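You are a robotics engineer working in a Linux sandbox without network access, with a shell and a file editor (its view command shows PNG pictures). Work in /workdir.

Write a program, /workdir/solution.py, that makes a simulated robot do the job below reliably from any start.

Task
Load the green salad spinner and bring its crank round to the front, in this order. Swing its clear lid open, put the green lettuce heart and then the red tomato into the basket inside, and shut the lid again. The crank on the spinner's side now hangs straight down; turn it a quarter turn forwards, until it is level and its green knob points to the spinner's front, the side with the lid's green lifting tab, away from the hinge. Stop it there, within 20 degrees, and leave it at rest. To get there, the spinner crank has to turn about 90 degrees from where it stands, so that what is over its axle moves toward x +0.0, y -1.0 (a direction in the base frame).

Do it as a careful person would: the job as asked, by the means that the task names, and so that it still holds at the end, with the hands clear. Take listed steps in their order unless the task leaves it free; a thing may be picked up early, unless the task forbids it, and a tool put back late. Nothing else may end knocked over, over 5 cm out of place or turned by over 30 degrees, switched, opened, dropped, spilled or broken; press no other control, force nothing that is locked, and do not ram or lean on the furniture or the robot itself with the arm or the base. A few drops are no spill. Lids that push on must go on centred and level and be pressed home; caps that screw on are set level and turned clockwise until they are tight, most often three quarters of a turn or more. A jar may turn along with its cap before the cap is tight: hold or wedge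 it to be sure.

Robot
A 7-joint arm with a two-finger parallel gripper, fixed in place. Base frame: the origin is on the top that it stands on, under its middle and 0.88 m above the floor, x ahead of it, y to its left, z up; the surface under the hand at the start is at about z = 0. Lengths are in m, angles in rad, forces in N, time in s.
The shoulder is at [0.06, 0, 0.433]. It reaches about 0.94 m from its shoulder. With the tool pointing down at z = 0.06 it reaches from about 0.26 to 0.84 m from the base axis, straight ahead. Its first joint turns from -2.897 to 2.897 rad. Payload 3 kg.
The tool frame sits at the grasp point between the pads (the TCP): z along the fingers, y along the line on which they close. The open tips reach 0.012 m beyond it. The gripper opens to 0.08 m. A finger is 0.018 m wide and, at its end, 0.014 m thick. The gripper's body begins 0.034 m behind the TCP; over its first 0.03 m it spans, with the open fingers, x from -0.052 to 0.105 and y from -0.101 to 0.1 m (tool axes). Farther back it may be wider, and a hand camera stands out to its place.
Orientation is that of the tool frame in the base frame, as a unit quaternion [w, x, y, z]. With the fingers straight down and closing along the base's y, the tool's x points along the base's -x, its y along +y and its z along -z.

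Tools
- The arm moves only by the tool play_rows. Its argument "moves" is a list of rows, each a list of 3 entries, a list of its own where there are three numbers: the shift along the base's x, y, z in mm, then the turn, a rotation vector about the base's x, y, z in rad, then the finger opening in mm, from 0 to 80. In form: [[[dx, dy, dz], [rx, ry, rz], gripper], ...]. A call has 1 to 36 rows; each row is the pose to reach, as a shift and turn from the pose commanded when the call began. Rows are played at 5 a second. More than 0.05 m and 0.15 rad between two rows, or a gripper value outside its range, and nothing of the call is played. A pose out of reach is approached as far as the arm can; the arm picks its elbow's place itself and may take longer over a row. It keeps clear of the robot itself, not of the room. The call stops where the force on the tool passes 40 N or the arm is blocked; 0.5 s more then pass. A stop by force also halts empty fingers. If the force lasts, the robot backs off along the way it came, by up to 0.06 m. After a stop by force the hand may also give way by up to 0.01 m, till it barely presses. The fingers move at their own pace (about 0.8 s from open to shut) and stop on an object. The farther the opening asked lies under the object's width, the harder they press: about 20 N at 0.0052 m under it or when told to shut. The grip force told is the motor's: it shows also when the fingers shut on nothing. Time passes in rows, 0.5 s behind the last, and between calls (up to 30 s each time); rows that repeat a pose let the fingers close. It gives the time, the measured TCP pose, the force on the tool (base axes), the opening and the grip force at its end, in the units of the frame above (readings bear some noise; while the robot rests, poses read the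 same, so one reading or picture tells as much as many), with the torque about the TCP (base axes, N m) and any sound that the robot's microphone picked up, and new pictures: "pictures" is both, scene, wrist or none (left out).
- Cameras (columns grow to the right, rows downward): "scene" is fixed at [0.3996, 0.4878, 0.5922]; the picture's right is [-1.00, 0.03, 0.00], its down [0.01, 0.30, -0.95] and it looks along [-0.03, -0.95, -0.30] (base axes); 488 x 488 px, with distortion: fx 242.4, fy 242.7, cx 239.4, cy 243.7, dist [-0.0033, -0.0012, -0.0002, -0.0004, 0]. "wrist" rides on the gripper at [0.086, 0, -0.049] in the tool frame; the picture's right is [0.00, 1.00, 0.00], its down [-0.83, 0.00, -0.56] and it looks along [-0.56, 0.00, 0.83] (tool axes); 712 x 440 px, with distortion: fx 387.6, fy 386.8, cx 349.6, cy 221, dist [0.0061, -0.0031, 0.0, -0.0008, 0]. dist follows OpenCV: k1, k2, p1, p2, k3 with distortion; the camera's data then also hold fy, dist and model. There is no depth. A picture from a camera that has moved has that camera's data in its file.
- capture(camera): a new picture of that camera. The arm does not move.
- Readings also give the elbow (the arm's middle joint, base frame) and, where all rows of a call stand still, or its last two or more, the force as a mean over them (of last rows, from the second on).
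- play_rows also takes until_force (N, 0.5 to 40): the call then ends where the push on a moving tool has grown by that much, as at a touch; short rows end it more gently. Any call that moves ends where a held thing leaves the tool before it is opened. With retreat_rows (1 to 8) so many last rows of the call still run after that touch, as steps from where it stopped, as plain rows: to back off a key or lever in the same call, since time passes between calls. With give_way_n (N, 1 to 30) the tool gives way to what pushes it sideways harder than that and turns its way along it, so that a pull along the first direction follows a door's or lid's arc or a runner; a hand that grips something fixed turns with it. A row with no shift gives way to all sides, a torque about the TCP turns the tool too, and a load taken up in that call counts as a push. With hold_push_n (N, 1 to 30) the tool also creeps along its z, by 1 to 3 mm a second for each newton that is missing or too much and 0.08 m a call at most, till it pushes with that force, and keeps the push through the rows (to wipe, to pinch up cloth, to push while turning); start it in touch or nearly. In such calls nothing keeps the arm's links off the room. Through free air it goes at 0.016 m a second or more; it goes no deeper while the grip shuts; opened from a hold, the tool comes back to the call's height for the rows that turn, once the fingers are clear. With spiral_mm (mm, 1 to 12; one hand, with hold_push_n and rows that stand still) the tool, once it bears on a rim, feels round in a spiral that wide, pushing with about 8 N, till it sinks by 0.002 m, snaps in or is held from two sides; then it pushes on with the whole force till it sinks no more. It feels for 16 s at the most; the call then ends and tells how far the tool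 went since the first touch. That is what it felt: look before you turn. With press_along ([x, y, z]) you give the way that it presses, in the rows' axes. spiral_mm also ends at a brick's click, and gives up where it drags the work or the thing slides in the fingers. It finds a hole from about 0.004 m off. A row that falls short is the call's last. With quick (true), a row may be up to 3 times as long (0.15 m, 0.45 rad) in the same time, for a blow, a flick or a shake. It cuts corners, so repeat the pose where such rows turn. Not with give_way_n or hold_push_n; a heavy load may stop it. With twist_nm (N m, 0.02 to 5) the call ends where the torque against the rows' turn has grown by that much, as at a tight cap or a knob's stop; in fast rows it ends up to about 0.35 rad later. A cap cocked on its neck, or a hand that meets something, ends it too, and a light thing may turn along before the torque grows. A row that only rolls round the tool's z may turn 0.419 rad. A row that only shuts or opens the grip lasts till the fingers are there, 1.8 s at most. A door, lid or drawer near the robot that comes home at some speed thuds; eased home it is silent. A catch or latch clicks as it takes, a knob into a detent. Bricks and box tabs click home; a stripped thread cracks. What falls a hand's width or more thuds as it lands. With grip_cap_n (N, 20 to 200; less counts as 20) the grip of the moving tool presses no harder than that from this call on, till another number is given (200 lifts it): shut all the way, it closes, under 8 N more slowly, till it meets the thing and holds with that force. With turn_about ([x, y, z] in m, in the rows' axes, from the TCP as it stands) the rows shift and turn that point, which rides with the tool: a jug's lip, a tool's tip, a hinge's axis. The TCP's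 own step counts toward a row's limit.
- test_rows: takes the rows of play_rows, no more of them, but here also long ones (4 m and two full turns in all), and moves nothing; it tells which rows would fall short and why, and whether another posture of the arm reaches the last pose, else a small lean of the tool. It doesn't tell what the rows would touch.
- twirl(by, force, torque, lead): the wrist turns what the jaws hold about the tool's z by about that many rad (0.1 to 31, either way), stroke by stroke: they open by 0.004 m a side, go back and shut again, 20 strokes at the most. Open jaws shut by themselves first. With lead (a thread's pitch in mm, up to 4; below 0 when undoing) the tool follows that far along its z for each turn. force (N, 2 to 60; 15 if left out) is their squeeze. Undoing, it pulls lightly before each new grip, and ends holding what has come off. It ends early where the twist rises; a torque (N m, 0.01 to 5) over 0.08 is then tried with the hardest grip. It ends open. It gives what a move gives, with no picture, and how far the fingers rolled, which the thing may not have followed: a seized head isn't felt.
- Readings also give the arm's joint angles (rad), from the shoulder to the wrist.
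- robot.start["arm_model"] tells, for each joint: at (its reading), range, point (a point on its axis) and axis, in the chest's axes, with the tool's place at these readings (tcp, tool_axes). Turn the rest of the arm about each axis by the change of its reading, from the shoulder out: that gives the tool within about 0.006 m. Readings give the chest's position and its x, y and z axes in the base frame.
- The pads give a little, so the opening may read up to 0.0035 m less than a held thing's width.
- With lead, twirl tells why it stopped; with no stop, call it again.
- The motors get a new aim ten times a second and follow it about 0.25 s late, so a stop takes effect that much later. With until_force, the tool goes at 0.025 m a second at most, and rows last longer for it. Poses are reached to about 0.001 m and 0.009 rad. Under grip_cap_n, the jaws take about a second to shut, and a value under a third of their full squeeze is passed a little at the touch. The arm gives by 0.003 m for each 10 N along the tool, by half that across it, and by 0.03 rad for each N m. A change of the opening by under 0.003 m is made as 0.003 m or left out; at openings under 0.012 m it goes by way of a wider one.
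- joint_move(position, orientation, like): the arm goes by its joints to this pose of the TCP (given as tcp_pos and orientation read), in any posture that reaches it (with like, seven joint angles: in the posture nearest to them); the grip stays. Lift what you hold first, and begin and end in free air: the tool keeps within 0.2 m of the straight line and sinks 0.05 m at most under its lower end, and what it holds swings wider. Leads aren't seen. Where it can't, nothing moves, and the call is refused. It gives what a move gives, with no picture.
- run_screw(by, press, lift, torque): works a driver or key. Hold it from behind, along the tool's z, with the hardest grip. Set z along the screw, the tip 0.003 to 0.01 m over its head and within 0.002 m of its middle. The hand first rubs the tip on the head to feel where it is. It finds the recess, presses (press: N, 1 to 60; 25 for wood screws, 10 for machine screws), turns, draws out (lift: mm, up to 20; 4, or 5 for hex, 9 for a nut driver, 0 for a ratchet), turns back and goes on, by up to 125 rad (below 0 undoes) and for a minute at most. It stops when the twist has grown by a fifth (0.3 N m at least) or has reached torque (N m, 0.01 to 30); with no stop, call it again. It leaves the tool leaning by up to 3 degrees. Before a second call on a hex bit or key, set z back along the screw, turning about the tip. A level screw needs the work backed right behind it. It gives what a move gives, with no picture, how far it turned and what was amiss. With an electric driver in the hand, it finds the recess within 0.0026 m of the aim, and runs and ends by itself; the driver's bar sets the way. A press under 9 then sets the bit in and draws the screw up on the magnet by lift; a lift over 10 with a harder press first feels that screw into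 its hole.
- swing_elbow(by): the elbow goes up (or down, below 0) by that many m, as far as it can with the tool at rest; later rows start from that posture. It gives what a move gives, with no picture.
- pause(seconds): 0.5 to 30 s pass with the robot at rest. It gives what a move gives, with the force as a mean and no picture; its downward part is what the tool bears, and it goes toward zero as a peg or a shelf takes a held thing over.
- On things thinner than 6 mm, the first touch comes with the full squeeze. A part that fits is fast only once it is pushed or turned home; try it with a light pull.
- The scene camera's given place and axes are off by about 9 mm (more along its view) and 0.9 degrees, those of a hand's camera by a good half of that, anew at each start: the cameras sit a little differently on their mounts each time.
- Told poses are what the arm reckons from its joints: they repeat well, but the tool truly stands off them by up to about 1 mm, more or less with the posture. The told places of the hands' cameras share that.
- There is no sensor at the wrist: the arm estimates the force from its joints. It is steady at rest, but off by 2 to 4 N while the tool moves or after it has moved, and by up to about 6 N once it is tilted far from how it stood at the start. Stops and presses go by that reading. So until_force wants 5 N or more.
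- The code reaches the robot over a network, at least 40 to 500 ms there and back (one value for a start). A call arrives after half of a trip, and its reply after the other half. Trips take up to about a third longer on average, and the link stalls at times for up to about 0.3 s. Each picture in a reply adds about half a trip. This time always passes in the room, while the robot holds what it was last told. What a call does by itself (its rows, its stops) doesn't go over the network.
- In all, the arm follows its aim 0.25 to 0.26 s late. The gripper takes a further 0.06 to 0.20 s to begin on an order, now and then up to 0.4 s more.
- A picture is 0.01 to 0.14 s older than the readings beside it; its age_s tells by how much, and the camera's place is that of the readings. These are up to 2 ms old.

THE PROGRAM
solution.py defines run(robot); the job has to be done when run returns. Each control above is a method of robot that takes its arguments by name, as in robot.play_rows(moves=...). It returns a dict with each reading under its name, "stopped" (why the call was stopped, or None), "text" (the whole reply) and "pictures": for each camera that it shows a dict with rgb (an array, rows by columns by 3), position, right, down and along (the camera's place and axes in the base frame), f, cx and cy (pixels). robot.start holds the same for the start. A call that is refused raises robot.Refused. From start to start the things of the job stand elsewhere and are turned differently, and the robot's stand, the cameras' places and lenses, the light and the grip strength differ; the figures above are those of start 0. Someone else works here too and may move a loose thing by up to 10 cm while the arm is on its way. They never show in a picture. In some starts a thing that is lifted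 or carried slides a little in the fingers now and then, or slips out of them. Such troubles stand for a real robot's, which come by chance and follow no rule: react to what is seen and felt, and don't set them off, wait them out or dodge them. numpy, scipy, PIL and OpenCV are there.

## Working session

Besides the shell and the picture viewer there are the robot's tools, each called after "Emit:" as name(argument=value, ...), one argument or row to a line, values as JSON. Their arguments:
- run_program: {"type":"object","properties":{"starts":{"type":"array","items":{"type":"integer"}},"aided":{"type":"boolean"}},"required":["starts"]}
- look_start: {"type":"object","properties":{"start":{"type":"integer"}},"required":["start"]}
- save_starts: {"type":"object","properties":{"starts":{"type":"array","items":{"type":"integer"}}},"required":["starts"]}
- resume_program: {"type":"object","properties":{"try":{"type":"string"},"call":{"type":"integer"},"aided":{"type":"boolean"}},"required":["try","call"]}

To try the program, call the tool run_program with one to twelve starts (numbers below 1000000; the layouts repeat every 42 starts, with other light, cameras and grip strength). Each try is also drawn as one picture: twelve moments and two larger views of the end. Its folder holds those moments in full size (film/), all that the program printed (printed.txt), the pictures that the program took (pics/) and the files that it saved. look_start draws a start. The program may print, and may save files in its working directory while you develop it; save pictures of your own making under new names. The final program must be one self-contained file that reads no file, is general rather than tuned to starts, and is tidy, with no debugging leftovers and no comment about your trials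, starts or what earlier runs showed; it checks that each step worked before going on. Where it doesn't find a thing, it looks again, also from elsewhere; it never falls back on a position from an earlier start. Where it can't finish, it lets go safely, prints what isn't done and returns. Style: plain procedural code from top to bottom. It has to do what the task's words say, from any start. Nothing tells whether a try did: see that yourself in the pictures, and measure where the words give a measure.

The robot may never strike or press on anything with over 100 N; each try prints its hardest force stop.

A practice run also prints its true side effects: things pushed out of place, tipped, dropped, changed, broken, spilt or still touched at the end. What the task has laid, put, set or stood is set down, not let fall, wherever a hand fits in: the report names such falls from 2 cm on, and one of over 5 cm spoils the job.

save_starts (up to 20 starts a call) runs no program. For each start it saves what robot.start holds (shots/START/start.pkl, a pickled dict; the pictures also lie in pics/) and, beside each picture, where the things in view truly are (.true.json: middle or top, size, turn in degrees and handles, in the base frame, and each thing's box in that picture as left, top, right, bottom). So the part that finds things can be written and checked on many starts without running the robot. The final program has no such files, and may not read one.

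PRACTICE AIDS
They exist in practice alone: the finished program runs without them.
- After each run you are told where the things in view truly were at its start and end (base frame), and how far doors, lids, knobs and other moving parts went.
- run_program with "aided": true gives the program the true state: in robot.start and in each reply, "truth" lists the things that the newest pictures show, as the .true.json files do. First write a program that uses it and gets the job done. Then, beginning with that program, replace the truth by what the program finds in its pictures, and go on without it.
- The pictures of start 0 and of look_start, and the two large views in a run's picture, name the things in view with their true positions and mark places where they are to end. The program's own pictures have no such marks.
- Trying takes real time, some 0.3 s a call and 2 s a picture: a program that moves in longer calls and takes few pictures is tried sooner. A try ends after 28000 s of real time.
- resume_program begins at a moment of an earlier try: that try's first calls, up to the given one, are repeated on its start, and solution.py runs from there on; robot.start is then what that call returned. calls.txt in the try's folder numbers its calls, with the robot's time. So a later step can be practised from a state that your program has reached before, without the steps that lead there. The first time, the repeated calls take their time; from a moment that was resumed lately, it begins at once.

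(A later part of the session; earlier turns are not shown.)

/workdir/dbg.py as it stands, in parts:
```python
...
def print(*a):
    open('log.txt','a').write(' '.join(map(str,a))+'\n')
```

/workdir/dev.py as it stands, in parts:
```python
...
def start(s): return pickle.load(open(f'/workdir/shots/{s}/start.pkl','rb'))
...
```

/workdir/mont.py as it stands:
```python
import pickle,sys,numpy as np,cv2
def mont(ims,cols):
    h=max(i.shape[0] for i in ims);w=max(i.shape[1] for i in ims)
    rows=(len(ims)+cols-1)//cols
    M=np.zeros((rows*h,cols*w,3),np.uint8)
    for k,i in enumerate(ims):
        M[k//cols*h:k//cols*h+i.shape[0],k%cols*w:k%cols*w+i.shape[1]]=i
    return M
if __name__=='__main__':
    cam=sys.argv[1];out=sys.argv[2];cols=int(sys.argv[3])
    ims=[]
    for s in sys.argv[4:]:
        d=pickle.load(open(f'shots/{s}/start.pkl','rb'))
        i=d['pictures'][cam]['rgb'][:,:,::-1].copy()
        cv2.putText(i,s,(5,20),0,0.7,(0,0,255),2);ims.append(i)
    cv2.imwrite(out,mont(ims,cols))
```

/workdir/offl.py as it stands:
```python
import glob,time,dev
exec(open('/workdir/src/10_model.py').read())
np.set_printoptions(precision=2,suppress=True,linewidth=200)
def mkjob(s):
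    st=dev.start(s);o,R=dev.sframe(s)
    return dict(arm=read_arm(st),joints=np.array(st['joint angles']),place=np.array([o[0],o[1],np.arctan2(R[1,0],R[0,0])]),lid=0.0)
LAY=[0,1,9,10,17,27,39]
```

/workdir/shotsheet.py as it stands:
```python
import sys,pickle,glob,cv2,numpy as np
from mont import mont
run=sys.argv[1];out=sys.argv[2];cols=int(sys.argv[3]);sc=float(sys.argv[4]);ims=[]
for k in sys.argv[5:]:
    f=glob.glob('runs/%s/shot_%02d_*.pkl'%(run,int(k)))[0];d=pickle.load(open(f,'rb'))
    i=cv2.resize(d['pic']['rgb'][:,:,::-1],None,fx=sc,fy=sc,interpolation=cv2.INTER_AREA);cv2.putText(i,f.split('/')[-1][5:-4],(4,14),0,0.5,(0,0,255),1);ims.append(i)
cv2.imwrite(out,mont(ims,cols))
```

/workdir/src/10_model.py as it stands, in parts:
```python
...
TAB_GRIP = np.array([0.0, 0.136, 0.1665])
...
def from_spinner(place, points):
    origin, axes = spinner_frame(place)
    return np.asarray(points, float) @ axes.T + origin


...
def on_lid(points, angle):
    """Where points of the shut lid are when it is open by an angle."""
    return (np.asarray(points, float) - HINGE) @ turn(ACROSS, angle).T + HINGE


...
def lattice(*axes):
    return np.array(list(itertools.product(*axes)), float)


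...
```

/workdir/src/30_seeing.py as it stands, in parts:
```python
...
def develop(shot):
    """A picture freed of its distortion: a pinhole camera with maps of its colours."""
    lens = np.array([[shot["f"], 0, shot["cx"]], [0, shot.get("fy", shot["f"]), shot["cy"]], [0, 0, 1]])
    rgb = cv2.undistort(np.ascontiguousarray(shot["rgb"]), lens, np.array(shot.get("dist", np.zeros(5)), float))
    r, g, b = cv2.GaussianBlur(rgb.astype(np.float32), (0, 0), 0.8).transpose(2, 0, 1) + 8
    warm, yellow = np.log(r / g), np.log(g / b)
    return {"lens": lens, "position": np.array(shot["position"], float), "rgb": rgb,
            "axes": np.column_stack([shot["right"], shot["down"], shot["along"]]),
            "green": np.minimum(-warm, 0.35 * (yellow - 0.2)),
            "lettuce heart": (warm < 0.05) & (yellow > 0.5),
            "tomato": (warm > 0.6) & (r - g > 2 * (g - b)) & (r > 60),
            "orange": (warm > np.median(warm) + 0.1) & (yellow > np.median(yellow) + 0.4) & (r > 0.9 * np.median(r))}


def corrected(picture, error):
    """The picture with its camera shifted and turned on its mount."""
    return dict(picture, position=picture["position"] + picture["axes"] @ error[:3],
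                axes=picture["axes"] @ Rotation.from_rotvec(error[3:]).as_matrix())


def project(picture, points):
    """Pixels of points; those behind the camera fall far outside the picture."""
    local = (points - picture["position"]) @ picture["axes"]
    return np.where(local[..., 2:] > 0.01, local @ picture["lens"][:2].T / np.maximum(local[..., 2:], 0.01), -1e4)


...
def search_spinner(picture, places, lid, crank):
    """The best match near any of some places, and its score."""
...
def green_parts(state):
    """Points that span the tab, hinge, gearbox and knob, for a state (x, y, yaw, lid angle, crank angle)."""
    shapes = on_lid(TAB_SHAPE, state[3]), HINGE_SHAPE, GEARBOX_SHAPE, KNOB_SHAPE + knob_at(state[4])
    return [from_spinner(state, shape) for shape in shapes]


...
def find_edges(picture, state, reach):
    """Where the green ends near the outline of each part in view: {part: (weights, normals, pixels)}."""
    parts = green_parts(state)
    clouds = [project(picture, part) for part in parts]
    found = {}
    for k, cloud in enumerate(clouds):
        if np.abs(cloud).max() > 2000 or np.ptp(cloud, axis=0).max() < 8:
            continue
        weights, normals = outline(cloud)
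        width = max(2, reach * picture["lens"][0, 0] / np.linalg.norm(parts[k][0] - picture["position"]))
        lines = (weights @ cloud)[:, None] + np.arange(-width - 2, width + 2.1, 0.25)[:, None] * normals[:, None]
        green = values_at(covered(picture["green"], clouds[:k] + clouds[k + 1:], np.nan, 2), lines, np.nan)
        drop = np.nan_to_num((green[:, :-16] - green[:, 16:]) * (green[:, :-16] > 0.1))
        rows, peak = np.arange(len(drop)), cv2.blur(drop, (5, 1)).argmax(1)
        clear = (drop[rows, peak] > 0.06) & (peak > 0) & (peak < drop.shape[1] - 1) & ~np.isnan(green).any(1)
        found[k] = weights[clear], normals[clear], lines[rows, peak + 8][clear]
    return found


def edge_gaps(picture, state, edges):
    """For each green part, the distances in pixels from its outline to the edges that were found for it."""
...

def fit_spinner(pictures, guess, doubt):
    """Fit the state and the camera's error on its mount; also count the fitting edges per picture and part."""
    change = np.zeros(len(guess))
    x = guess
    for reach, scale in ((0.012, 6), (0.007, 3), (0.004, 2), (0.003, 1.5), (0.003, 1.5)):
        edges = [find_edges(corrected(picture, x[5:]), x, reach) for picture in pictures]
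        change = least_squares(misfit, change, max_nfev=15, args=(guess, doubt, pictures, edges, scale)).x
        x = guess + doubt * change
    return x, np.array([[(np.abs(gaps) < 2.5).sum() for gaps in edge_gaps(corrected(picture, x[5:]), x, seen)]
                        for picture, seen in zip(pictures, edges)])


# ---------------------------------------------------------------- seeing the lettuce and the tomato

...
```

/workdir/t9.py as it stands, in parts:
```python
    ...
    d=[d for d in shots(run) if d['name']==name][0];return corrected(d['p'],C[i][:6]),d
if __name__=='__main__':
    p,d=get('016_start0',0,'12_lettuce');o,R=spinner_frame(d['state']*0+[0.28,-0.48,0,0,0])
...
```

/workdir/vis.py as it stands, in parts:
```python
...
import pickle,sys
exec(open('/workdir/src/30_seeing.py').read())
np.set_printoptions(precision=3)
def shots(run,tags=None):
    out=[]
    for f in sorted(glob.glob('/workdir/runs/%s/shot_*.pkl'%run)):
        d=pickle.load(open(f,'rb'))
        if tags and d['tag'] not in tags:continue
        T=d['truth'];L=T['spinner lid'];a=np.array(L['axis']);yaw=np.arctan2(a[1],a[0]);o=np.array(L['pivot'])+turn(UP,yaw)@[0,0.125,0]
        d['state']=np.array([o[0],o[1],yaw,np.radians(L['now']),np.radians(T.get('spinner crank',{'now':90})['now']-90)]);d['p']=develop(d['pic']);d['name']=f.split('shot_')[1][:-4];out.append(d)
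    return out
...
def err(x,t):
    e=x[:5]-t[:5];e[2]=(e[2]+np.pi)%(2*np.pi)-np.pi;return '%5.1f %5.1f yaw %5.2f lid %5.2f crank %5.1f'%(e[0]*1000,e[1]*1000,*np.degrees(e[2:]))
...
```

```bash
cd /workdir && awk '/load_tomato/{f=1} f' runs/020_start39/log.txt | grep -E '^>>|STOP|REFUSED|capture' | grep -v plan_route | cut -c1-170 | head -60
```

```text
>> load_tomato True est [0.509, -0.1797, 0.7958] lid 96.7 crank -0.1 ERR 2.0 -1.5 yaw 0.2 lid -0.7 crank 0.1 cpu 4.2
>> best_option cost 0.03 q [-0.336, -0.043, -0.036, 2.435, -2.573, 0.812, -0.378] cpu 1.4
#101 capture wrist shot 23
>> fit_spinner [[34, 0, 0, 0]] [-5.8, -4.2, -5.4, -2.2, 3.6, -3.4] cpu 0.1
>> measure True est [0.5089, -0.1796, 0.7953] lid 96.8 crank -0.1 ERR 1.9 -1.3 yaw 0.2 lid -0.6 crank 0.1 cpu 0.1
>> work_handle [0.518, -0.189, 0.402] est [0.5089, -0.1796, 0.7953] lid 96.8 crank -0.1 ERR 1.9 -2.3 yaw 0.2 lid 31.8 crank 0.1 cpu 0.0
#108 capture wrist shot 24
>> fit_spinner [[27, 26, 0, 0]] [-5.8, -4.2, -5.4, -2.2, 3.6, -3.4] cpu 0.1
>> measure True est [0.509, -0.1792, 0.7967] lid 64.6 crank -0.1 ERR 2.0 -1.9 yaw 0.2 lid -0.4 crank 0.1 cpu 0.1
>> best_option cost 0.66 q [-1.359, -0.869, 1.219, 2.698, 1.209, 0.309, -0.327] cpu 3.9
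>> best_option cost 0.57 q [-1.204, -0.35, 1.153, 2.447, 2.163, -0.327, -1.472] cpu 4.1
#116 capture wrist shot 25
>> fit_spinner [[10, 0, 0, 0]] [-5.8, -4.2, -5.4, -2.2, 3.6, -3.4] cpu 0.1
>> measure False est [0.509, -0.1792, 0.7967] lid 64.6 crank -0.1 ERR 2.0 -1.9 yaw 0.2 lid -0.4 crank 0.1 cpu 0.1
>> best_option cost 0.00 q [0.15, -0.824, -0.244, 2.428, -0.212, 1.536, 0.717] cpu 0.0
#122 capture wrist shot 26
>> fit_spinner [[0, 1, 26, 18]] [-5.8, -4.2, -5.4, -2.2, 3.6, -3.4] cpu 0.1
>> measure False est [0.504, -0.1767, 0.8367] lid 48.0 crank -0.1 ERR -3.0 0.6 yaw 2.5 lid -17.0 crank 0.1 cpu 0.1
>> best_option cost 0.03 q [-0.052, -0.512, 0.019, 2.245, -0.027, 1.433, 1.281] cpu 0.0
#124 capture wrist shot 27
>> fit_spinner [[48, 17, 12, 8]] [-5.8, -4.2, -5.4, -2.2, 3.6, -3.4] cpu 0.1
>> measure True est [0.5075, -0.1767, 0.8044] lid 65.3 crank -0.4 ERR 0.5 0.6 yaw 0.7 lid 0.3 crank -0.2 cpu 0.1
>> survey dict est [0.5075, -0.1767, 0.8044] lid 65.3 crank -0.4 ERR 0.5 0.6 yaw 0.7 lid 0.3 crank -0.2 cpu 5.2
>> best_option cost 0.67 q [-1.357, -0.869, 1.214, 2.697, 1.213, 0.313, -0.34] cpu 3.2
#130 capture wrist shot 28
>> fit_spinner [[9, 0, 0, 0]] [-5.8, -4.2, -5.4, -2.2, 3.6, -3.4] cpu 0.1
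>> measure False est [0.5075, -0.1767, 0.8044] lid 65.3 crank -0.4 ERR 0.5 0.6 yaw 0.7 lid 0.3 crank -0.2 cpu 0.1
>> best_option cost 0.00 q [0.15, -0.832, -0.24, 2.431, -0.211, 1.542, 0.712] cpu 0.0
>> best_option cost 0.06 q [-1.282, -1.146, 0.463, 2.519, 0.688, 1.709, 0.17] cpu 0.0
#134 capture wrist shot 29
>> fit_spinner [[0, 0, 15, 16]] [-5.8, -4.2, -5.4, -2.2, 3.6, -3.4] cpu 0.1
>> measure False est [0.505, -0.1742, 0.8444] lid 48.0 crank -0.4 ERR -2.0 3.1 yaw 3.0 lid -17.0 crank -0.2 cpu 0.1
>> best_option cost 0.01 q [-0.047, -0.52, 0.019, 2.25, -0.027, 1.437, 1.278] cpu 0.0
#139 capture wrist shot 30
>> fit_spinner [[48, 19, 13, 8]] [-5.8, -4.2, -5.4, -2.2, 3.6, -3.4] cpu 0.1
>> measure True est [0.5072, -0.1763, 0.8052] lid 65.4 crank -0.7 ERR 0.2 0.9 yaw 0.7 lid 0.4 crank -0.5 cpu 0.1
>> survey dict est [0.5072, -0.1763, 0.8052] lid 65.4 crank -0.7 ERR 0.2 0.9 yaw 0.7 lid 0.4 crank -0.5 cpu 6.7
>> best_option cost 0.67 q [-1.355, -0.87, 1.213, 2.697, 1.214, 0.313, -0.34] cpu 3.1
#145 capture wrist shot 31
>> fit_spinner [[10, 0, 0, 0]] [-5.8, -4.2, -5.4, -2.2, 3.6, -3.4] cpu 0.1
>> measure False est [0.5072, -0.1763, 0.8052] lid 65.4 crank -0.7 ERR 0.2 0.9 yaw 0.7 lid 0.4 crank -0.5 cpu 0.1
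>> best_option cost 0.00 q [0.151, -0.834, -0.239, 2.431, -0.211, 1.543, 0.712] cpu 0.0
>> best_option cost 0.06 q [-1.281, -1.147, 0.462, 2.519, 0.688, 1.71, 0.17] cpu 0.0
#149 capture wrist shot 32
>> fit_spinner [[0, 0, 13, 17]] [-5.8, -4.2, -5.4, -2.2, 3.6, -3.4] cpu 0.1
>> measure False est [0.5047, -0.1738, 0.8452] lid 48.0 crank -0.7 ERR -2.3 3.4 yaw 3.0 lid -17.0 crank -0.5 cpu 0.1
>> best_option cost 0.01 q [-0.046, -0.521, 0.019, 2.251, -0.027, 1.438, 1.277] cpu 0.0
#154 capture wrist shot 33
>> fit_spinner [[48, 17, 13, 8]] [-5.8, -4.2, -5.4, -2.2, 3.6, -3.4] cpu 0.1
>> measure True est [0.5072, -0.1766, 0.8066] lid 65.4 crank -0.5 ERR 0.2 0.7 yaw 0.8 lid 0.4 crank -0.3 cpu 0.1
>> survey dict est [0.5072, -0.1766, 0.8066] lid 65.4 crank -0.5 ERR 0.2 0.7 yaw 0.8 lid 0.4 crank -0.3 cpu 6.8
>> best_option cost 0.67 q [-1.356, -0.868, 1.212, 2.697, 1.216, 0.313, -0.345] cpu 3.2
#160 capture wrist shot 34
>> fit_spinner [[12, 0, 0, 0]] [-5.8, -4.2, -5.4, -2.2, 3.6, -3.4] cpu 0.1
>> measure False est [0.5072, -0.1766, 0.8066] lid 65.4 crank -0.5 ERR 0.2 0.7 yaw 0.8 lid 0.4 crank -0.3 cpu 0.1
>> best_option cost 0.00 q [0.149, -0.834, -0.24, 2.431, -0.211, 1.543, 0.709] cpu 0.0
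>> best_option cost 0.06 q [-1.283, -1.146, 0.462, 2.519, 0.688, 1.71, 0.167] cpu 0.0
#164 capture wrist shot 35
>> fit_spinner [[0, 0, 13, 17]] [-5.8, -4.2, -5.4, -2.2, 3.6, -3.4] cpu 0.1
>> measure False est [0.5047, -0.1741, 0.8466] lid 48.0 crank -0.5 ERR -2.3 3.2 yaw 3.1 lid -17.0 crank -0.3 cpu 0.1
```

```bash
cd /workdir && python3 shotsheet.py 020_start19 my/a.png 3 0.7 2 3 4 && python3 shotsheet.py 020_start39 my/b.png 3 0.7 24 25 26 && python3 -c "
import cv2,numpy as np
cv2.imwrite('my/a.png',np.vstack([cv2.imread('my/a.png'),cv2.imread('my/b.png')]))"
```

```text
(no output)
```

View /workdir/my/a.png

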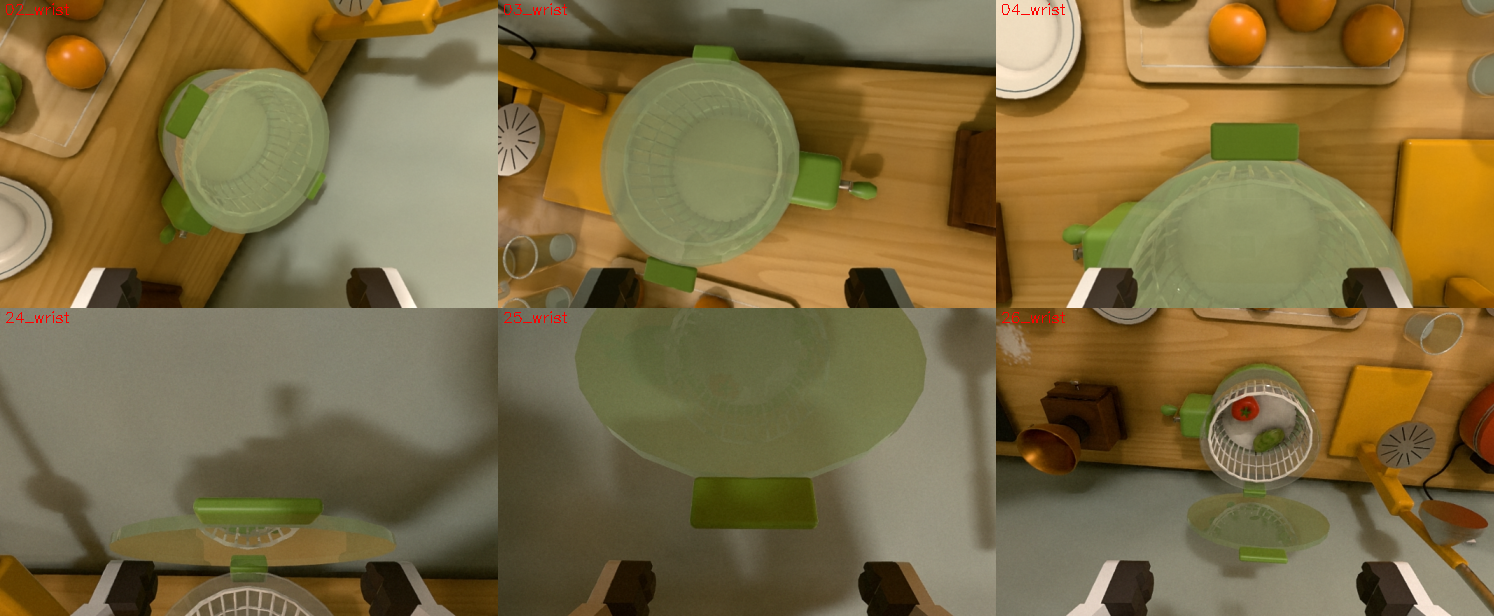

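```bash
cd /workdir && cat > t10.py <<'EOF'
from vis import *
import matplotlib; matplotlib.use('Agg'); import matplotlib.pyplot as plt
runs=sorted(r.split('/')[-1] for r in glob.glob('runs/019_*')+glob.glob('runs/020_*'))
fig,ax=plt.subplots(2,4,figsize=(18,9))
for a,run in zip(ax.ravel(),runs):
    l=[x for x in open('runs/%s/log.txt'%run) if 'fit_spinner' in x][-1];e=np.array(eval(l[l.rindex(' ['):l.index(' cpu')]))/1000
    bg=[];parts=[[] for _ in range(4)]
    for d in shots(run,['wrist']):
        p=corrected(d['p'],e);r,g,b=cv2.GaussianBlur(p['rgb'].astype(np.float32),(0,0),0.8).transpose(2,0,1)+8
        f=np.dstack([np.log(r/g),np.log(g/b)]);bg.append(f[::9,::9].reshape(-1,2))
        for k,part in enumerate(green_parts(d['state'])):
            if k in(0,3):
                c=np.rint(project(p,part.mean(0))).astype(int)
                if 5<c[0]<705 and 5<c[1]<370:parts[k].append(f[c[1]-1:c[1]+2,c[0]-1:c[0]+2].mean((0,1)))
    bg=np.vstack(bg);a.hist2d(bg[:,0],bg[:,1],bins=120,range=[[-0.6,1.0],[-0.3,2.4]],norm=matplotlib.colors.LogNorm(),cmap='Greys')
    for k,c in((0,'r'),(3,'b')):
        if parts[k]:a.plot(*np.array(parts[k]).T,c+'.')
    a.set_title(run);a.grid()
plt.tight_layout();plt.savefig('my/a.png',dpi=80)
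EOF
python3 t10.py
```

```text
Traceback (most recent call last):
  File "/workdir/t10.py", line 2, in <module>
    import matplotlib; matplotlib.use('Agg'); import matplotlib.pyplot as plt
    ^^^^^^^^^^^^^^^^^
ModuleNotFoundError: No module named 'matplotlib'
```

View /workdir/my/a.png

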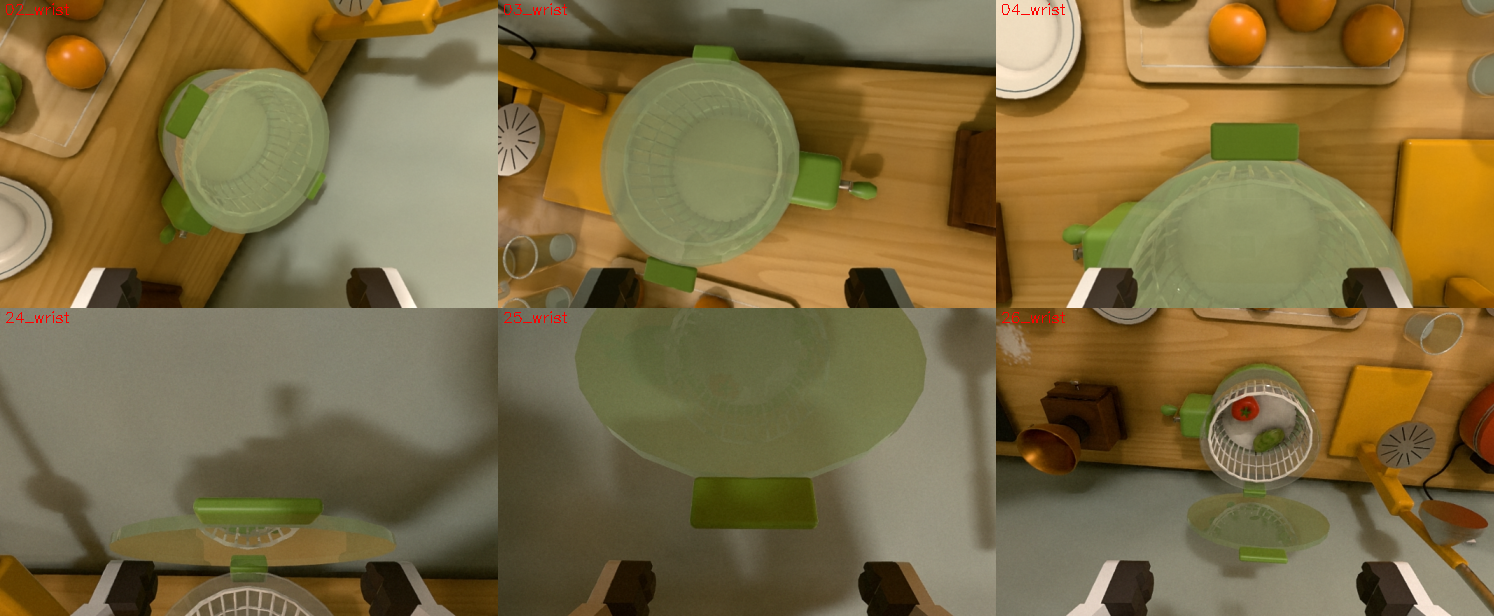

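```bash
cd /workdir && cat > t10.py <<'EOF'
from vis import *
def calerr(run):
    l=[x for x in open('/workdir/runs/%s/log.txt'%run) if 'fit_spinner' in x][-1];return np.array(eval(l[l.rindex(' ['):l.index(' cpu')]))/1000
if __name__=='__main__':
  runs=sorted(r.split('/')[-1] for r in glob.glob('runs/019_*')+glob.glob('runs/020_*'));ims=[]
  for run in runs:
    e=calerr(run);bg=[];parts=[[] for _ in range(4)];col=[]
    for d in shots(run,['wrist']):
        p=corrected(d['p'],e);r,g,b=cv2.GaussianBlur(p['rgb'].astype(np.float32),(0,0),0.8).transpose(2,0,1)+8
        f=np.dstack([np.log(r/g),np.log(g/b)]);bg.append(f[::5,::5].reshape(-1,2));col.append(p['rgb'][::5,::5].reshape(-1,3))
        for k,part in enumerate(green_parts(d['state'])):
            if k in(0,3):
                c=np.rint(project(p,part.mean(0))).astype(int)
                if 5<c[0]<705 and 5<c[1]<370:parts[k].append(f[c[1]-1:c[1]+2,c[0]-1:c[0]+2].mean((0,1)))
    bg=np.vstack(bg);col=np.vstack(col);im=np.full((420,380,3),255,np.uint8)
    px=lambda f:np.int32(np.c_[(f[:,0]+0.6)*230,400-(f[:,1]+0.2)*160])
    q=px(bg);ok=(q>=0).all(1)&(q<[380,420]).all(1);im[q[ok,1],q[ok,0]]=col[ok,::-1]
    for w in np.arange(-0.4,1,0.2):cv2.line(im,*map(tuple,px(np.array([[w,-1],[w,3]])).tolist()),(0,0,0) if abs(w)<0.01 else(200,200,200))
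    for y in np.arange(0,2.4,0.5):cv2.line(im,*map(tuple,px(np.array([[-1,y],[2,y]])).tolist()),(0,0,0) if y==0 else(200,200,200))
    for k,c in((0,(255,0,255)),(3,(255,0,0))):
        if parts[k]:
            for s in px(np.array(parts[k])).tolist():cv2.circle(im,tuple(s),2,c,-1)
    cv2.putText(im,run,(4,14),0,0.5,(0,0,255),1);ims.append(im)
  cv2.imwrite('my/a.png',mont(ims,4))
EOF
python3 t10.py
```

```text
(no output)
```

View /workdir/my/a.png

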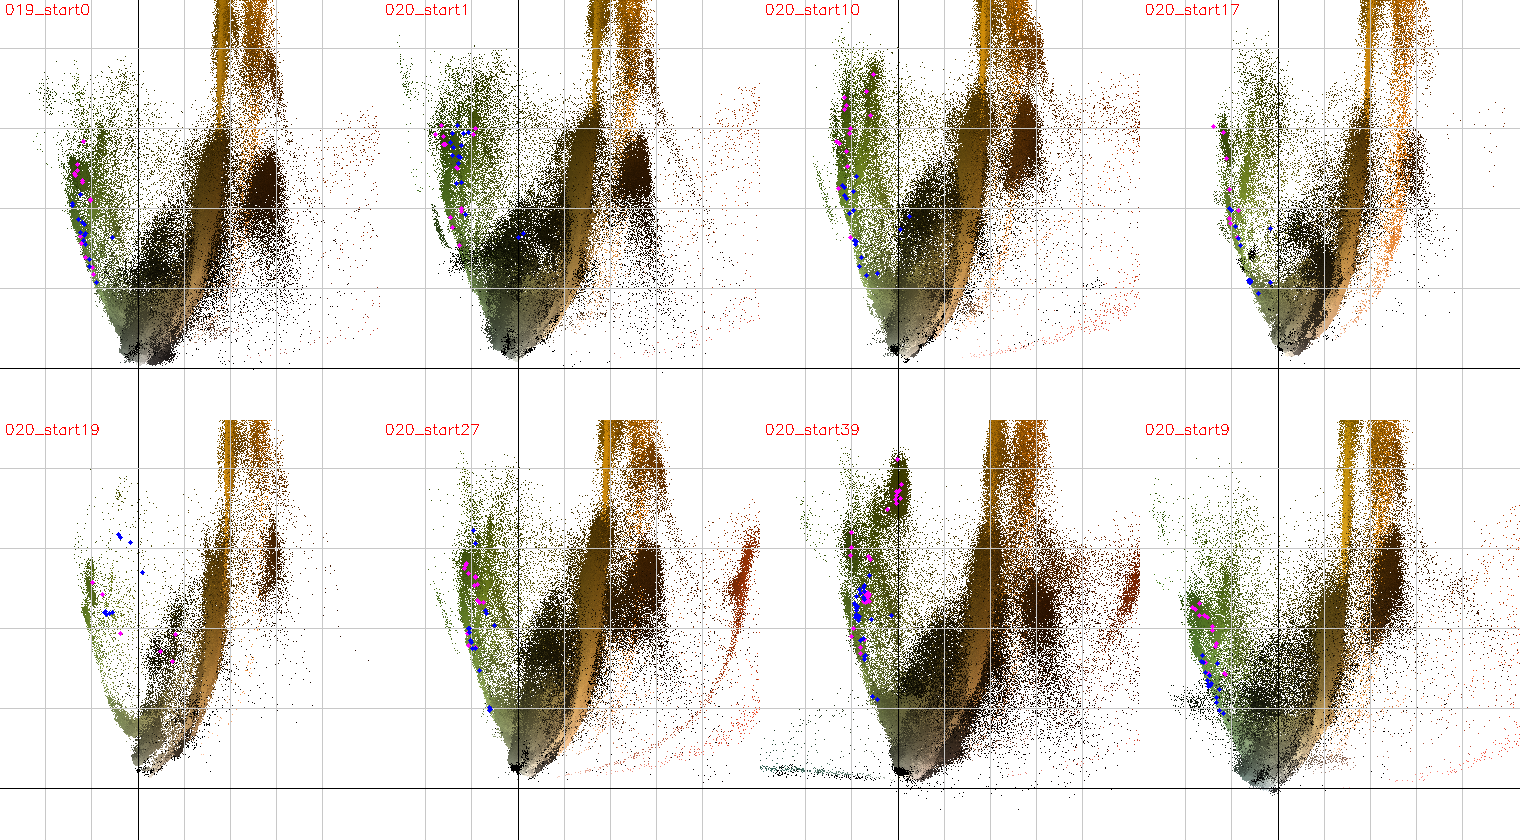

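```bash
cd /workdir && python3 - <<'EOF'
import re
s=open('src/30_seeing.py').read()
s=s.replace('"green": np.minimum(-warm, 0.35 * (yellow - 0.2)),','"green": np.minimum(GA * yellow - warm - GB, 0.35 * (yellow - 0.2)),')
s=s.replace('(green[:, :-16] > 0.1))','(green[:, :-16] > GC))')
open('/tmp/seeing_try.py','w').write(s)
EOF
cat > t11.py <<'EOF'
from vis import *
from t10 import calerr
exec(open('/tmp/seeing_try.py').read())
runs=[r for r in sorted(r.split('/')[-1] for r in glob.glob('runs/019_*')+glob.glob('runs/020_*')) if r!='020_start19']
GA,GB,GC=0,0,0.1
data=[]
for run in runs:
    e=calerr(run)
    for d in shots(run,['wrist']):
        tab=from_spinner(d['state'],on_lid(TAB_GRIP,d['state'][3]));px=project(d['p'],tab)
        if np.linalg.norm(tab-d['p']['position'])<0.16 and abs(px[0]-356)<40 and not(run=='020_start39' and int(d['name'][:2])>31):data.append((run,d['name'],d['pic'],d['state'],e))
print(len(data))
rng=np.random.default_rng(0)
for GA,GB,GC in((0,0,0.1),(0.15,0.1,0.1),(0.15,0.1,0.06),(0.2,0.13,0.06),(0.2,0.1,0.08)):
  for cast in(-0.1,0,0.1):
    R=[]
    for run,name,pic,t,e in data:
        p=develop(dict(pic,rgb=np.clip(pic['rgb']*np.exp([cast,0,-cast]),0,255).astype(np.uint8)))
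        g=np.append(t+[0.001,-0.001,0.003,0.02,0],e);x,c=fit_spinner([p],g,np.r_[0.002,0.002,0.01,0.05,0.05,np.zeros(6)])
        R.append((c[0][0],np.linalg.norm(from_spinner(x,on_lid(TAB_GRIP,x[3]))-from_spinner(t,on_lid(TAB_GRIP,t[3])))*1000))
    R=np.array(R);print(GA,GB,GC,cast,'low counts',np.sort(R[:,0])[:8].astype(int),'median',np.median(R[:,0]),'tab err',np.sort(R[:,1])[-3:].round(1),np.median(R[:,1]).round(1),flush=True)
EOF
python3 t11.py
```

```text
77
0 0 0.1 -0.1 low counts [27 29 29 30 32 32 33 33] median 47.0 tab err [2.5 2.6 2.7] 1.3
0 0 0.1 0 low counts [ 9 10 12 25 27 27 27 27] median 43.0 tab err [2.6 2.8 3.5] 1.4
0 0 0.1 0.1 low counts [ 0  0  0  0  0 12 13 13] median 28.0 tab err [6.5 6.5 6.5] 1.7
0.15 0.1 0.1 -0.1 low counts [26 29 29 30 32 33 33 33] median 48.0 tab err [2.3 2.5 2.5] 1.3
0.15 0.1 0.1 0 low counts [27 29 29 30 30 32 33 33] median 47.0 tab err [2.5 2.6 2.6] 1.3
0.15 0.1 0.1 0.1 low counts [25 26 26 26 26 28 28 28] median 46.0 tab err [2.7 2.8 3.2] 1.4
0.15 0.1 0.06 -0.1 low counts [26 29 29 30 32 33 33 33] median 48.0 tab err [2.4 2.4 2.5] 1.3
0.15 0.1 0.06 0 low counts [27 29 29 30 32 32 34 34] median 48.0 tab err [2.5 2.5 2.5] 1.3
0.15 0.1 0.06 0.1 low counts [27 28 28 28 29 29 30 30] median 47.0 tab err [2.7 2.7 2.8] 1.3
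0.2 0.13 0.06 -0.1 low counts [26 28 29 30 31 32 33 33] median 48.0 tab err [2.4 2.4 2.5] 1.3
0.2 0.13 0.06 0 low counts [27 29 29 30 32 32 34 34] median 48.0 tab err [2.5 2.5 2.5] 1.3
0.2 0.13 0.06 0.1 low counts [28 28 29 29 30 31 32 33] median 48.0 tab err [2.7 2.7 2.8] 1.3
0.2 0.1 0.08 -0.1 low counts [26 29 29 30 31 32 33 33] median 48.0 tab err [2.4 2.4 2.6] 1.3
0.2 0.1 0.08 0 low counts [27 29 29 30 32 33 34 34] median 48.0 tab err [2.4 2.5 2.6] 1.3
0.2 0.1 0.08 0.1 low counts [28 28 29 30 30 32 33 34] median 48.0 tab err [2.6 2.7 2.7] 1.3
```

```bash
cd /workdir && python3 - <<'EOF'
s=open('src/30_seeing.py').read()
s=s.replace('"green": np.minimum(-warm, 0.35 * (yellow - 0.2)),','"green": np.minimum(0.2 * yellow - warm - 0.13, 0.35 * (yellow - 0.2)),')
s=s.replace('(green[:, :-16] > 0.1))','(green[:, :-16] > 0.06))')
open('src/30_seeing.py','w').write(s)
EOF
cat > t12.py <<'EOF'
from vis import *
from t10 import calerr
places = lattice(np.arange(-0.9, 0.9, 0.025), np.arange(-0.9, 0.9, 0.025), np.radians(np.arange(0, 360, 15)))
distance = np.linalg.norm(places[:, :2], axis=1)
facing = places[:, 0] * np.sin(places[:, 2]) > places[:, 1] * np.cos(places[:, 2])
places = places[facing & (distance > 0.3) & (distance < 0.9)]
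for cast in(0,-0.08,0.08):
  R=[]
  for s in range(46):
    j=mkjob(s);pic=dev.start(s)['pictures']['scene'];p=develop(dict(pic,rgb=np.clip(pic['rgb']*np.exp([cast,0,-cast]),0,255).astype(np.uint8)))
    pl,sc=search_spinner(p,places,0,0);far=np.linalg.norm(places[:,:2]-j['place'][:2],axis=1)>0.2
    R.append((s,sc,search_spinner(p,places[far],0,0)[1],1000*np.linalg.norm(pl[:2]-j['place'][:2]),np.degrees(abs((pl[2]-j['place'][2]+np.pi)%(2*np.pi)-np.pi))))
  R=np.array(R);print(cast,'lowest margins',R[np.argsort(R[:,1]-R[:,2])[:4]].round(1).tolist(),'max false',R[:,2].max().round(1),'min true',np.sort(R[:,1])[:3].round(1),'max err',R[:,3:].max(0).round(0),flush=True)
near = lattice(np.arange(-0.12, 0.121, 0.015), np.arange(-0.12, 0.121, 0.015), np.arange(-0.4, 0.41, 0.1))
e=calerr('020_start39')
for d in shots('020_start39',['wrist']):
    if int(d['name'][:2]) in(26,27,29):
        p=corrected(d['p'],e);m=[search_spinner(p,d['state'][:3]+near,l,0)+(l,) for l in np.radians(np.arange(0,101,4))];b=max(m,key=lambda m:m[1])
        print(d['name'],err(np.r_[b[0],b[2],0],d['state']),b[1],np.round([x[1] for x in m],0))
EOF
python3 t12.py
```

```text
0 lowest margins [[38.0, 11.3, 9.1, 40.1, 1.1], [39.0, 8.0, 5.5, 40.8, 0.0], [43.0, 12.6, 10.0, 22.6, 1.1], [18.0, 10.9, 8.2, 36.1, 0.0]] max false 10.8 min true [8.  8.1 9.4] max err [73.  2.]
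-0.08 lowest margins [[43.0, 11.5, 10.6, 27.6, 1.1], [9.0, 11.5, 10.0, 24.6, 0.0], [1.0, 11.8, 10.0, 34.8, 0.0], [38.0, 12.4, 10.5, 42.8, 1.1]] max false 11.9 min true [10.7 10.8 11.4] max err [68.  2.]
0.08 lowest margins [[38.0, 8.0, 7.8, 37.8, 3.4], [39.0, 3.8, 3.5, 91.8, 33.4], [1.0, 9.6, 8.9, 26.9, 1.1], [16.0, 4.6, 3.8, 10.3, 3.4]] max false 9.4 min true [3.8 4.6 5.1] max err [99. 44.]
26_wrist  -5.0   0.0 yaw  0.00 lid -17.00 crank   0.2 11.612408845871688 [ 8.  8.  8.  7.  8.  7.  8.  8. 10.  9.  8.  8. 12.  8.  8.  8. 10.  9.  8.  7.  8.  8.  8.  8.  8.  8.]
27_wrist -12.5   2.5 yaw  4.58 lid  3.00 crank   0.2 8.834067723341287 [5. 6. 6. 6. 5. 6. 7. 7. 7. 7. 6. 7. 6. 6. 6. 6. 8. 9. 6. 5. 5. 5. 6. 6. 6. 6.]
29_wrist  -2.5   2.5 yaw  3.44 lid -17.00 crank   0.2 11.843537847697736 [ 8.  8.  7.  8.  8.  8.  9.  8. 10.  9.  8.  8. 12.  8.  8.  8. 10. 10.  8.  7.  8.  8.  8.  8.  8.  8.]
```

```bash
cd /workdir && python3 - <<'EOF'
s=open('src/30_seeing.py').read()
a=s.index('def fit_spinner');b=s.index('# ---------------------------------------------------------------- seeing the lettuce')
s=s[:a]+'''def fit_spinner(pictures, guess, doubt, starts=None):
    """Fit the state and the camera's error on its mount; also count the fitting edges per picture and part.

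    The edges are first looked for at the guess, or where starts has a fit of its own for each picture.
    """
    change = np.zeros(len(guess))
    fits = starts or [guess] * len(pictures)
    for reach, scale in ((0.003, 40) if starts else (0.012, 6), (0.007, 3), (0.004, 2), (0.003, 1.5), (0.003, 1.5)):
        edges = [find_edges(corrected(picture, x[5:]), x, reach) for picture, x in zip(pictures, fits)]
        change = least_squares(misfit, change, max_nfev=15, args=(guess, doubt, pictures, edges, scale)).x
        x = guess + doubt * change
        fits = [x] * len(pictures)
    return x, np.array([[(np.abs(gaps) < 2.5).sum() for gaps in edge_gaps(corrected(picture, x[5:]), x, seen)]
                        for picture, seen in zip(pictures, edges)])


def locate(picture, guess, lids, span, needed):
    """A fit to one picture within a span of a guess, the lid near one of some angles; or None."""
    places = guess[:3] + span * lattice(np.linspace(-1, 1, 17), np.linspace(-1, 1, 17), np.linspace(-3.3, 3.3, 9))
    matches = [search_spinner(corrected(picture, guess[5:]), places, lid, guess[4]) + (lid,) for lid in lids]
    doubt = np.concatenate([(0.01, 0.01, 0.05, 0.05, 0.05), np.zeros(6)])
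    for place, _, lid in sorted(matches, key=lambda match: -match[1])[:6]:
        x, counts = fit_spinner([picture], np.concatenate([place, [lid], guess[4:]]), doubt)
        if np.all(counts >= needed):
            return x
    return None


'''+s[b:]
open('src/30_seeing.py','w').write(s)
EOF
cat > t13.py <<'EOF'
from vis import *
runs=sorted(r.split('/')[-1] for r in glob.glob('runs/019_*')+glob.glob('runs/020_*'))
rng=np.random.default_rng(1)
for run in runs:
    D=shots(run,['wrist'])[:3];t=D[0]['state']
    for trial in range(5):
        e=rng.normal(0,1,6)*[0.004,0.004,0.008,0.01,0.01,0.01]*(trial>0);P=[corrected(d['p'],e) for d in D]
        g=np.r_[t[:3]+rng.normal(0,1,3)*[0.03,0.03,0.03],0,0,np.zeros(6)]
        x0=locate(P[0],g,[0],0.12,(20,0,5,0))
        if x0 is None:print(run,'survey fail',e);continue
        st=[x0]+[locate(p,x0,[0],0.04,(20,0,0,0)) for p in P[1:]]
        if any(s is None for s in st):print(run,'locate fail',[s is None for s in st],e);continue
        x0[3]=0;x,c=fit_spinner(P,x0,np.r_[0.02,0.02,0.1,0.001,0.05,0.005,0.005,0.01,0.01,0.01,0.01],st)
        if trial==0 or c[:,0].min()<35 or np.linalg.norm(x[:2]-t[:2])>0.003:print(run,trial,err(x,t),c.tolist(),((x[5:]+e)*1000).round(0),flush=True)
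EOF
python3 t13.py
```

```text
019_start0 0  -1.0   1.1 yaw -0.05 lid  0.01 crank  -0.4 [[48, 21, 24, 22], [48, 26, 34, 27], [48, 0, 8, 22]] [ -2.  -2.  -5. -10.   4.  -1.]
020_start1 0   0.3  -1.3 yaw -0.09 lid  0.02 crank  -0.6 [[48, 19, 24, 23], [48, 22, 34, 30], [48, 0, 8, 19]] [-3.  3. 14.  0.  1. -1.]
020_start10 0  -0.6  -0.9 yaw  0.10 lid  0.00 crank  -0.8 [[47, 19, 25, 23], [48, 23, 35, 31], [48, 0, 9, 22]] [ 1. -2. 11. -1. -9.  2.]
020_start17 0   0.3  -1.0 yaw -0.15 lid  0.01 crank  -0.2 [[48, 20, 23, 21], [48, 24, 33, 27], [48, 0, 14, 22]] [-7. -2. -6. 11. -2. -1.]
020_start19 0   0.3   1.1 yaw -0.06 lid  0.02 crank  -0.4 [[47, 21, 23, 21], [48, 21, 35, 27], [48, 0, 11, 23]] [ -0. -10.  -5.  -3.   4.  -4.]
020_start27 0   0.2  -1.0 yaw -0.26 lid  0.02 crank  -0.4 [[37, 20, 25, 23], [48, 25, 33, 28], [48, 0, 13, 22]] [-2. -2.  6. -1. -7.  1.]
020_start39 0   1.9  -0.6 yaw -0.07 lid -0.00 crank  -0.2 [[48, 21, 25, 23], [48, 23, 33, 26], [48, 0, 13, 22]] [-6. -5. -5. -4.  3. -5.]
020_start9 locate fail [False, False, True] [-0. -0. -0. -0.  0. -0.]
```

```bash
cd /workdir && cat > t14.py <<'EOF'
from vis import *
runs=sorted(r.split('/')[-1] for r in glob.glob('runs/019_*')+glob.glob('runs/020_*'))
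for run in runs:
    D=shots(run,['wrist'])[:3];t=D[0]['state'];P=[d['p'] for d in D]
    x0=locate(P[0],np.r_[t,np.zeros(6)],[0],0.12,(20,0,5,0))
    places = x0[:3] + 0.04 * lattice(np.linspace(-1, 1, 17), np.linspace(-1, 1, 17), np.linspace(-3.3, 3.3, 9))
    print(run,err(x0,t),'|',[err(np.r_[search_spinner(p,places,0,0)[0],0,0],t)[:22] for p in P[1:]])
EOF
python3 t14.py
```

```text
019_start0  -2.7   2.6 yaw -0.25 lid  0.43 crank  -1.1 | [' -2.7  -7.4 yaw -0.65 ', ' -0.2   5.1 yaw  0.15 ']
020_start1  -4.0   3.4 yaw -0.78 lid -0.86 crank  -3.3 | [' -6.5  -1.6 yaw -1.99 ', ' -1.5   3.4 yaw  0.42 ']
020_start10   4.2  -4.5 yaw -0.89 lid -3.00 crank  -3.5 | [' -3.3 -12.0 yaw -1.63 ', ' -3.3  -2.0 yaw -0.20 ']
020_start17  -7.8  12.7 yaw  1.58 lid  2.64 crank   1.6 | [' -2.8  -9.8 yaw  1.18 ', '  4.7   2.7 yaw -0.31 ']
020_start19   3.9  -7.4 yaw -0.10 lid  0.97 crank  -0.0 | [' -8.6  -2.4 yaw  0.71 ', '  6.4   2.6 yaw -1.59 ']
020_start27  -2.0   5.3 yaw -0.14 lid  0.88 crank  -0.8 | [' -7.0  -9.7 yaw -0.94 ', ' -2.0   0.3 yaw -0.14 ']
020_start39   5.6   2.3 yaw -0.50 lid -0.64 crank   1.4 | ['  5.6  -5.2 yaw  1.39 ', '  3.1  -5.2 yaw -2.04 ']
020_start9 -10.4  -8.5 yaw -0.30 lid -0.52 crank  -2.5 | [' -0.4  -6.0 yaw -0.70 ', ' -5.4  16.5 yaw  1.59 ']
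```

```bash
cd /workdir && python3 - <<'EOF'
from vis import *
import collections
C=collections.defaultdict(list)
for s in range(42):C[tuple(mkjob(s)['place'].round(2).tolist())].append(s)
for k,v in C.items():print(k,v)
EOF
grep -n "capture" runs/020_start17/log.txt | sed -n 11,16p; grep -B3 -A12 "find_item True lettuce" runs/020_start1/log.txt | grep -v look_for | cut -c1-150 | tail -11; grep -B7 "pick True lettuce" runs/020_start1/log.txt | cut -c1-170; python3 shotsheet.py 020_start17 my/a.png 2 1 13 14
```

```text
(0.28, -0.48, -0.0) [0, 2, 3, 4, 5, 6, 8, 13, 14, 15, 16, 18, 23, 24, 25, 32, 40]
(0.23, -0.48, -0.0) [1, 7, 20, 26, 29, 30]
(0.33, -0.48, -0.0) [9, 11, 12, 21, 28, 31, 33, 34, 35, 37, 38, 41]
(0.48, -0.12, 1.57) [10, 19, 22, 36]
(0.48, 0.28, 1.57) [17]
(0.54, -0.14, 0.79) [27]
(0.5, -0.18, 0.79) [39]
82:#47 capture scene shot 11
87:#50 capture wrist shot 12
93:#53 capture wrist shot 13
99:#55 capture scene shot 14
103:#57 capture wrist shot 15
109:#59 capture scene shot 16
>> find_item True lettuce heart est [0.132, -0.182, 0.024] hd 12 true [0.133, -0.18, 0.024] yaw -175.0 tilt 8 cpu 0.4
>> best_option cost 1.52 q [-0.066, -0.078, -0.618, 2.891, -0.565, 0.98, -0.199] cpu 0.8
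>> plan_route 1 cpu 0.0
#57 joint t 102.6 p [0.1759, -0.1983, 0.2349] q [-0.57, -0.18, -0.33, 2.85, -0.31, 1.1, -0.12] F [0.5, -1.3, 1.9] gap 0.0799 0.0 dlike 0.00  
#58 joint t 104.1 p [0.1948, -0.1805, 0.1999] q [-0.08, -0.08, -0.6, 2.9, -0.57, 0.98, -0.2] F [2.6, 0.4, 3.7] gap 0.0799 0.1 dlike 0.02  
#59 play_ t 104.9 p [0.1946, -0.1805, 0.1999] q [-0.09, -0.08, -0.6, 2.9, -0.57, 0.98, -0.2] F [2.6, 0.5, 3.7] gap 0.0799 0.1 rows 1  
#60 capture wrist shot 14
#61 play_ t 107.2 p [0.1953, -0.1804, 0.0905] q [-0.14, 0.45, -0.47, 2.81, -0.38, 0.54, -0.24] F [0.8, 2.7, 3.9] gap 0.0799 0.0 rows 8  
#62 capture wrist shot 15
#63 play_ t 108.5 p [0.1724, -0.1804, 0.0639] q [-0.17, 0.57, -0.46, 2.81, -0.39, 0.41, -0.24] F [3.0, 2.2, 2.0] gap 0.0799 0.0 rows 3  
#64 capture wrist shot 16
#63 play_ t 108.5 p [0.1724, -0.1804, 0.0639] q [-0.17, 0.57, -0.46, 2.81, -0.39, 0.41, -0.24] F [3.0, 2.2, 2.0] gap 0.0799 0.0 rows 3  
#64 capture wrist shot 16
>> look_for ([0.134, -0.181, 0.024],0.230,dict) lettuce heart est [0.132, -0.182, 0.024] hd 12 true [0.133, -0.18, 0.024] yaw -175.0 tilt 8 cpu 0.0
#65 play_ t 112.9 p [0.1429, -0.1811, 0.0248] q [-0.21, 0.76, -0.44, 2.79, -0.4, 0.24, -0.22] F [2.6, 0.6, 2.5] gap 0.0799 0.1 rows 18  
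#66 play_ t 114.9 p [0.1429, -0.1811, 0.0248] q [-0.21, 0.76, -0.44, 2.79, -0.4, 0.24, -0.22] F [2.7, 0.5, 2.8] gap 0.0445 10.9 rows 2  
#67 play_ t 117.1 p [0.1971, -0.1803, 0.0906] q [-0.14, 0.45, -0.46, 2.8, -0.38, 0.55, -0.24] F [2.3, 1.3, 0.6] gap 0.0445 10.9 rows 8  
#68 play_ t 119.2 p [0.1967, -0.1805, 0.2202] q [-0.09, -0.17, -0.59, 2.89, -0.57, 1.07, -0.2] F [2.4, 1.1, 0.5] gap 0.0445 10.9 rows 7  
>> pick True lettuce heart est [0.132, -0.182, 0.024] hd 12 true [0.186, -0.181, 0.219] yaw -176.0 tilt 8 cpu 1.0
```

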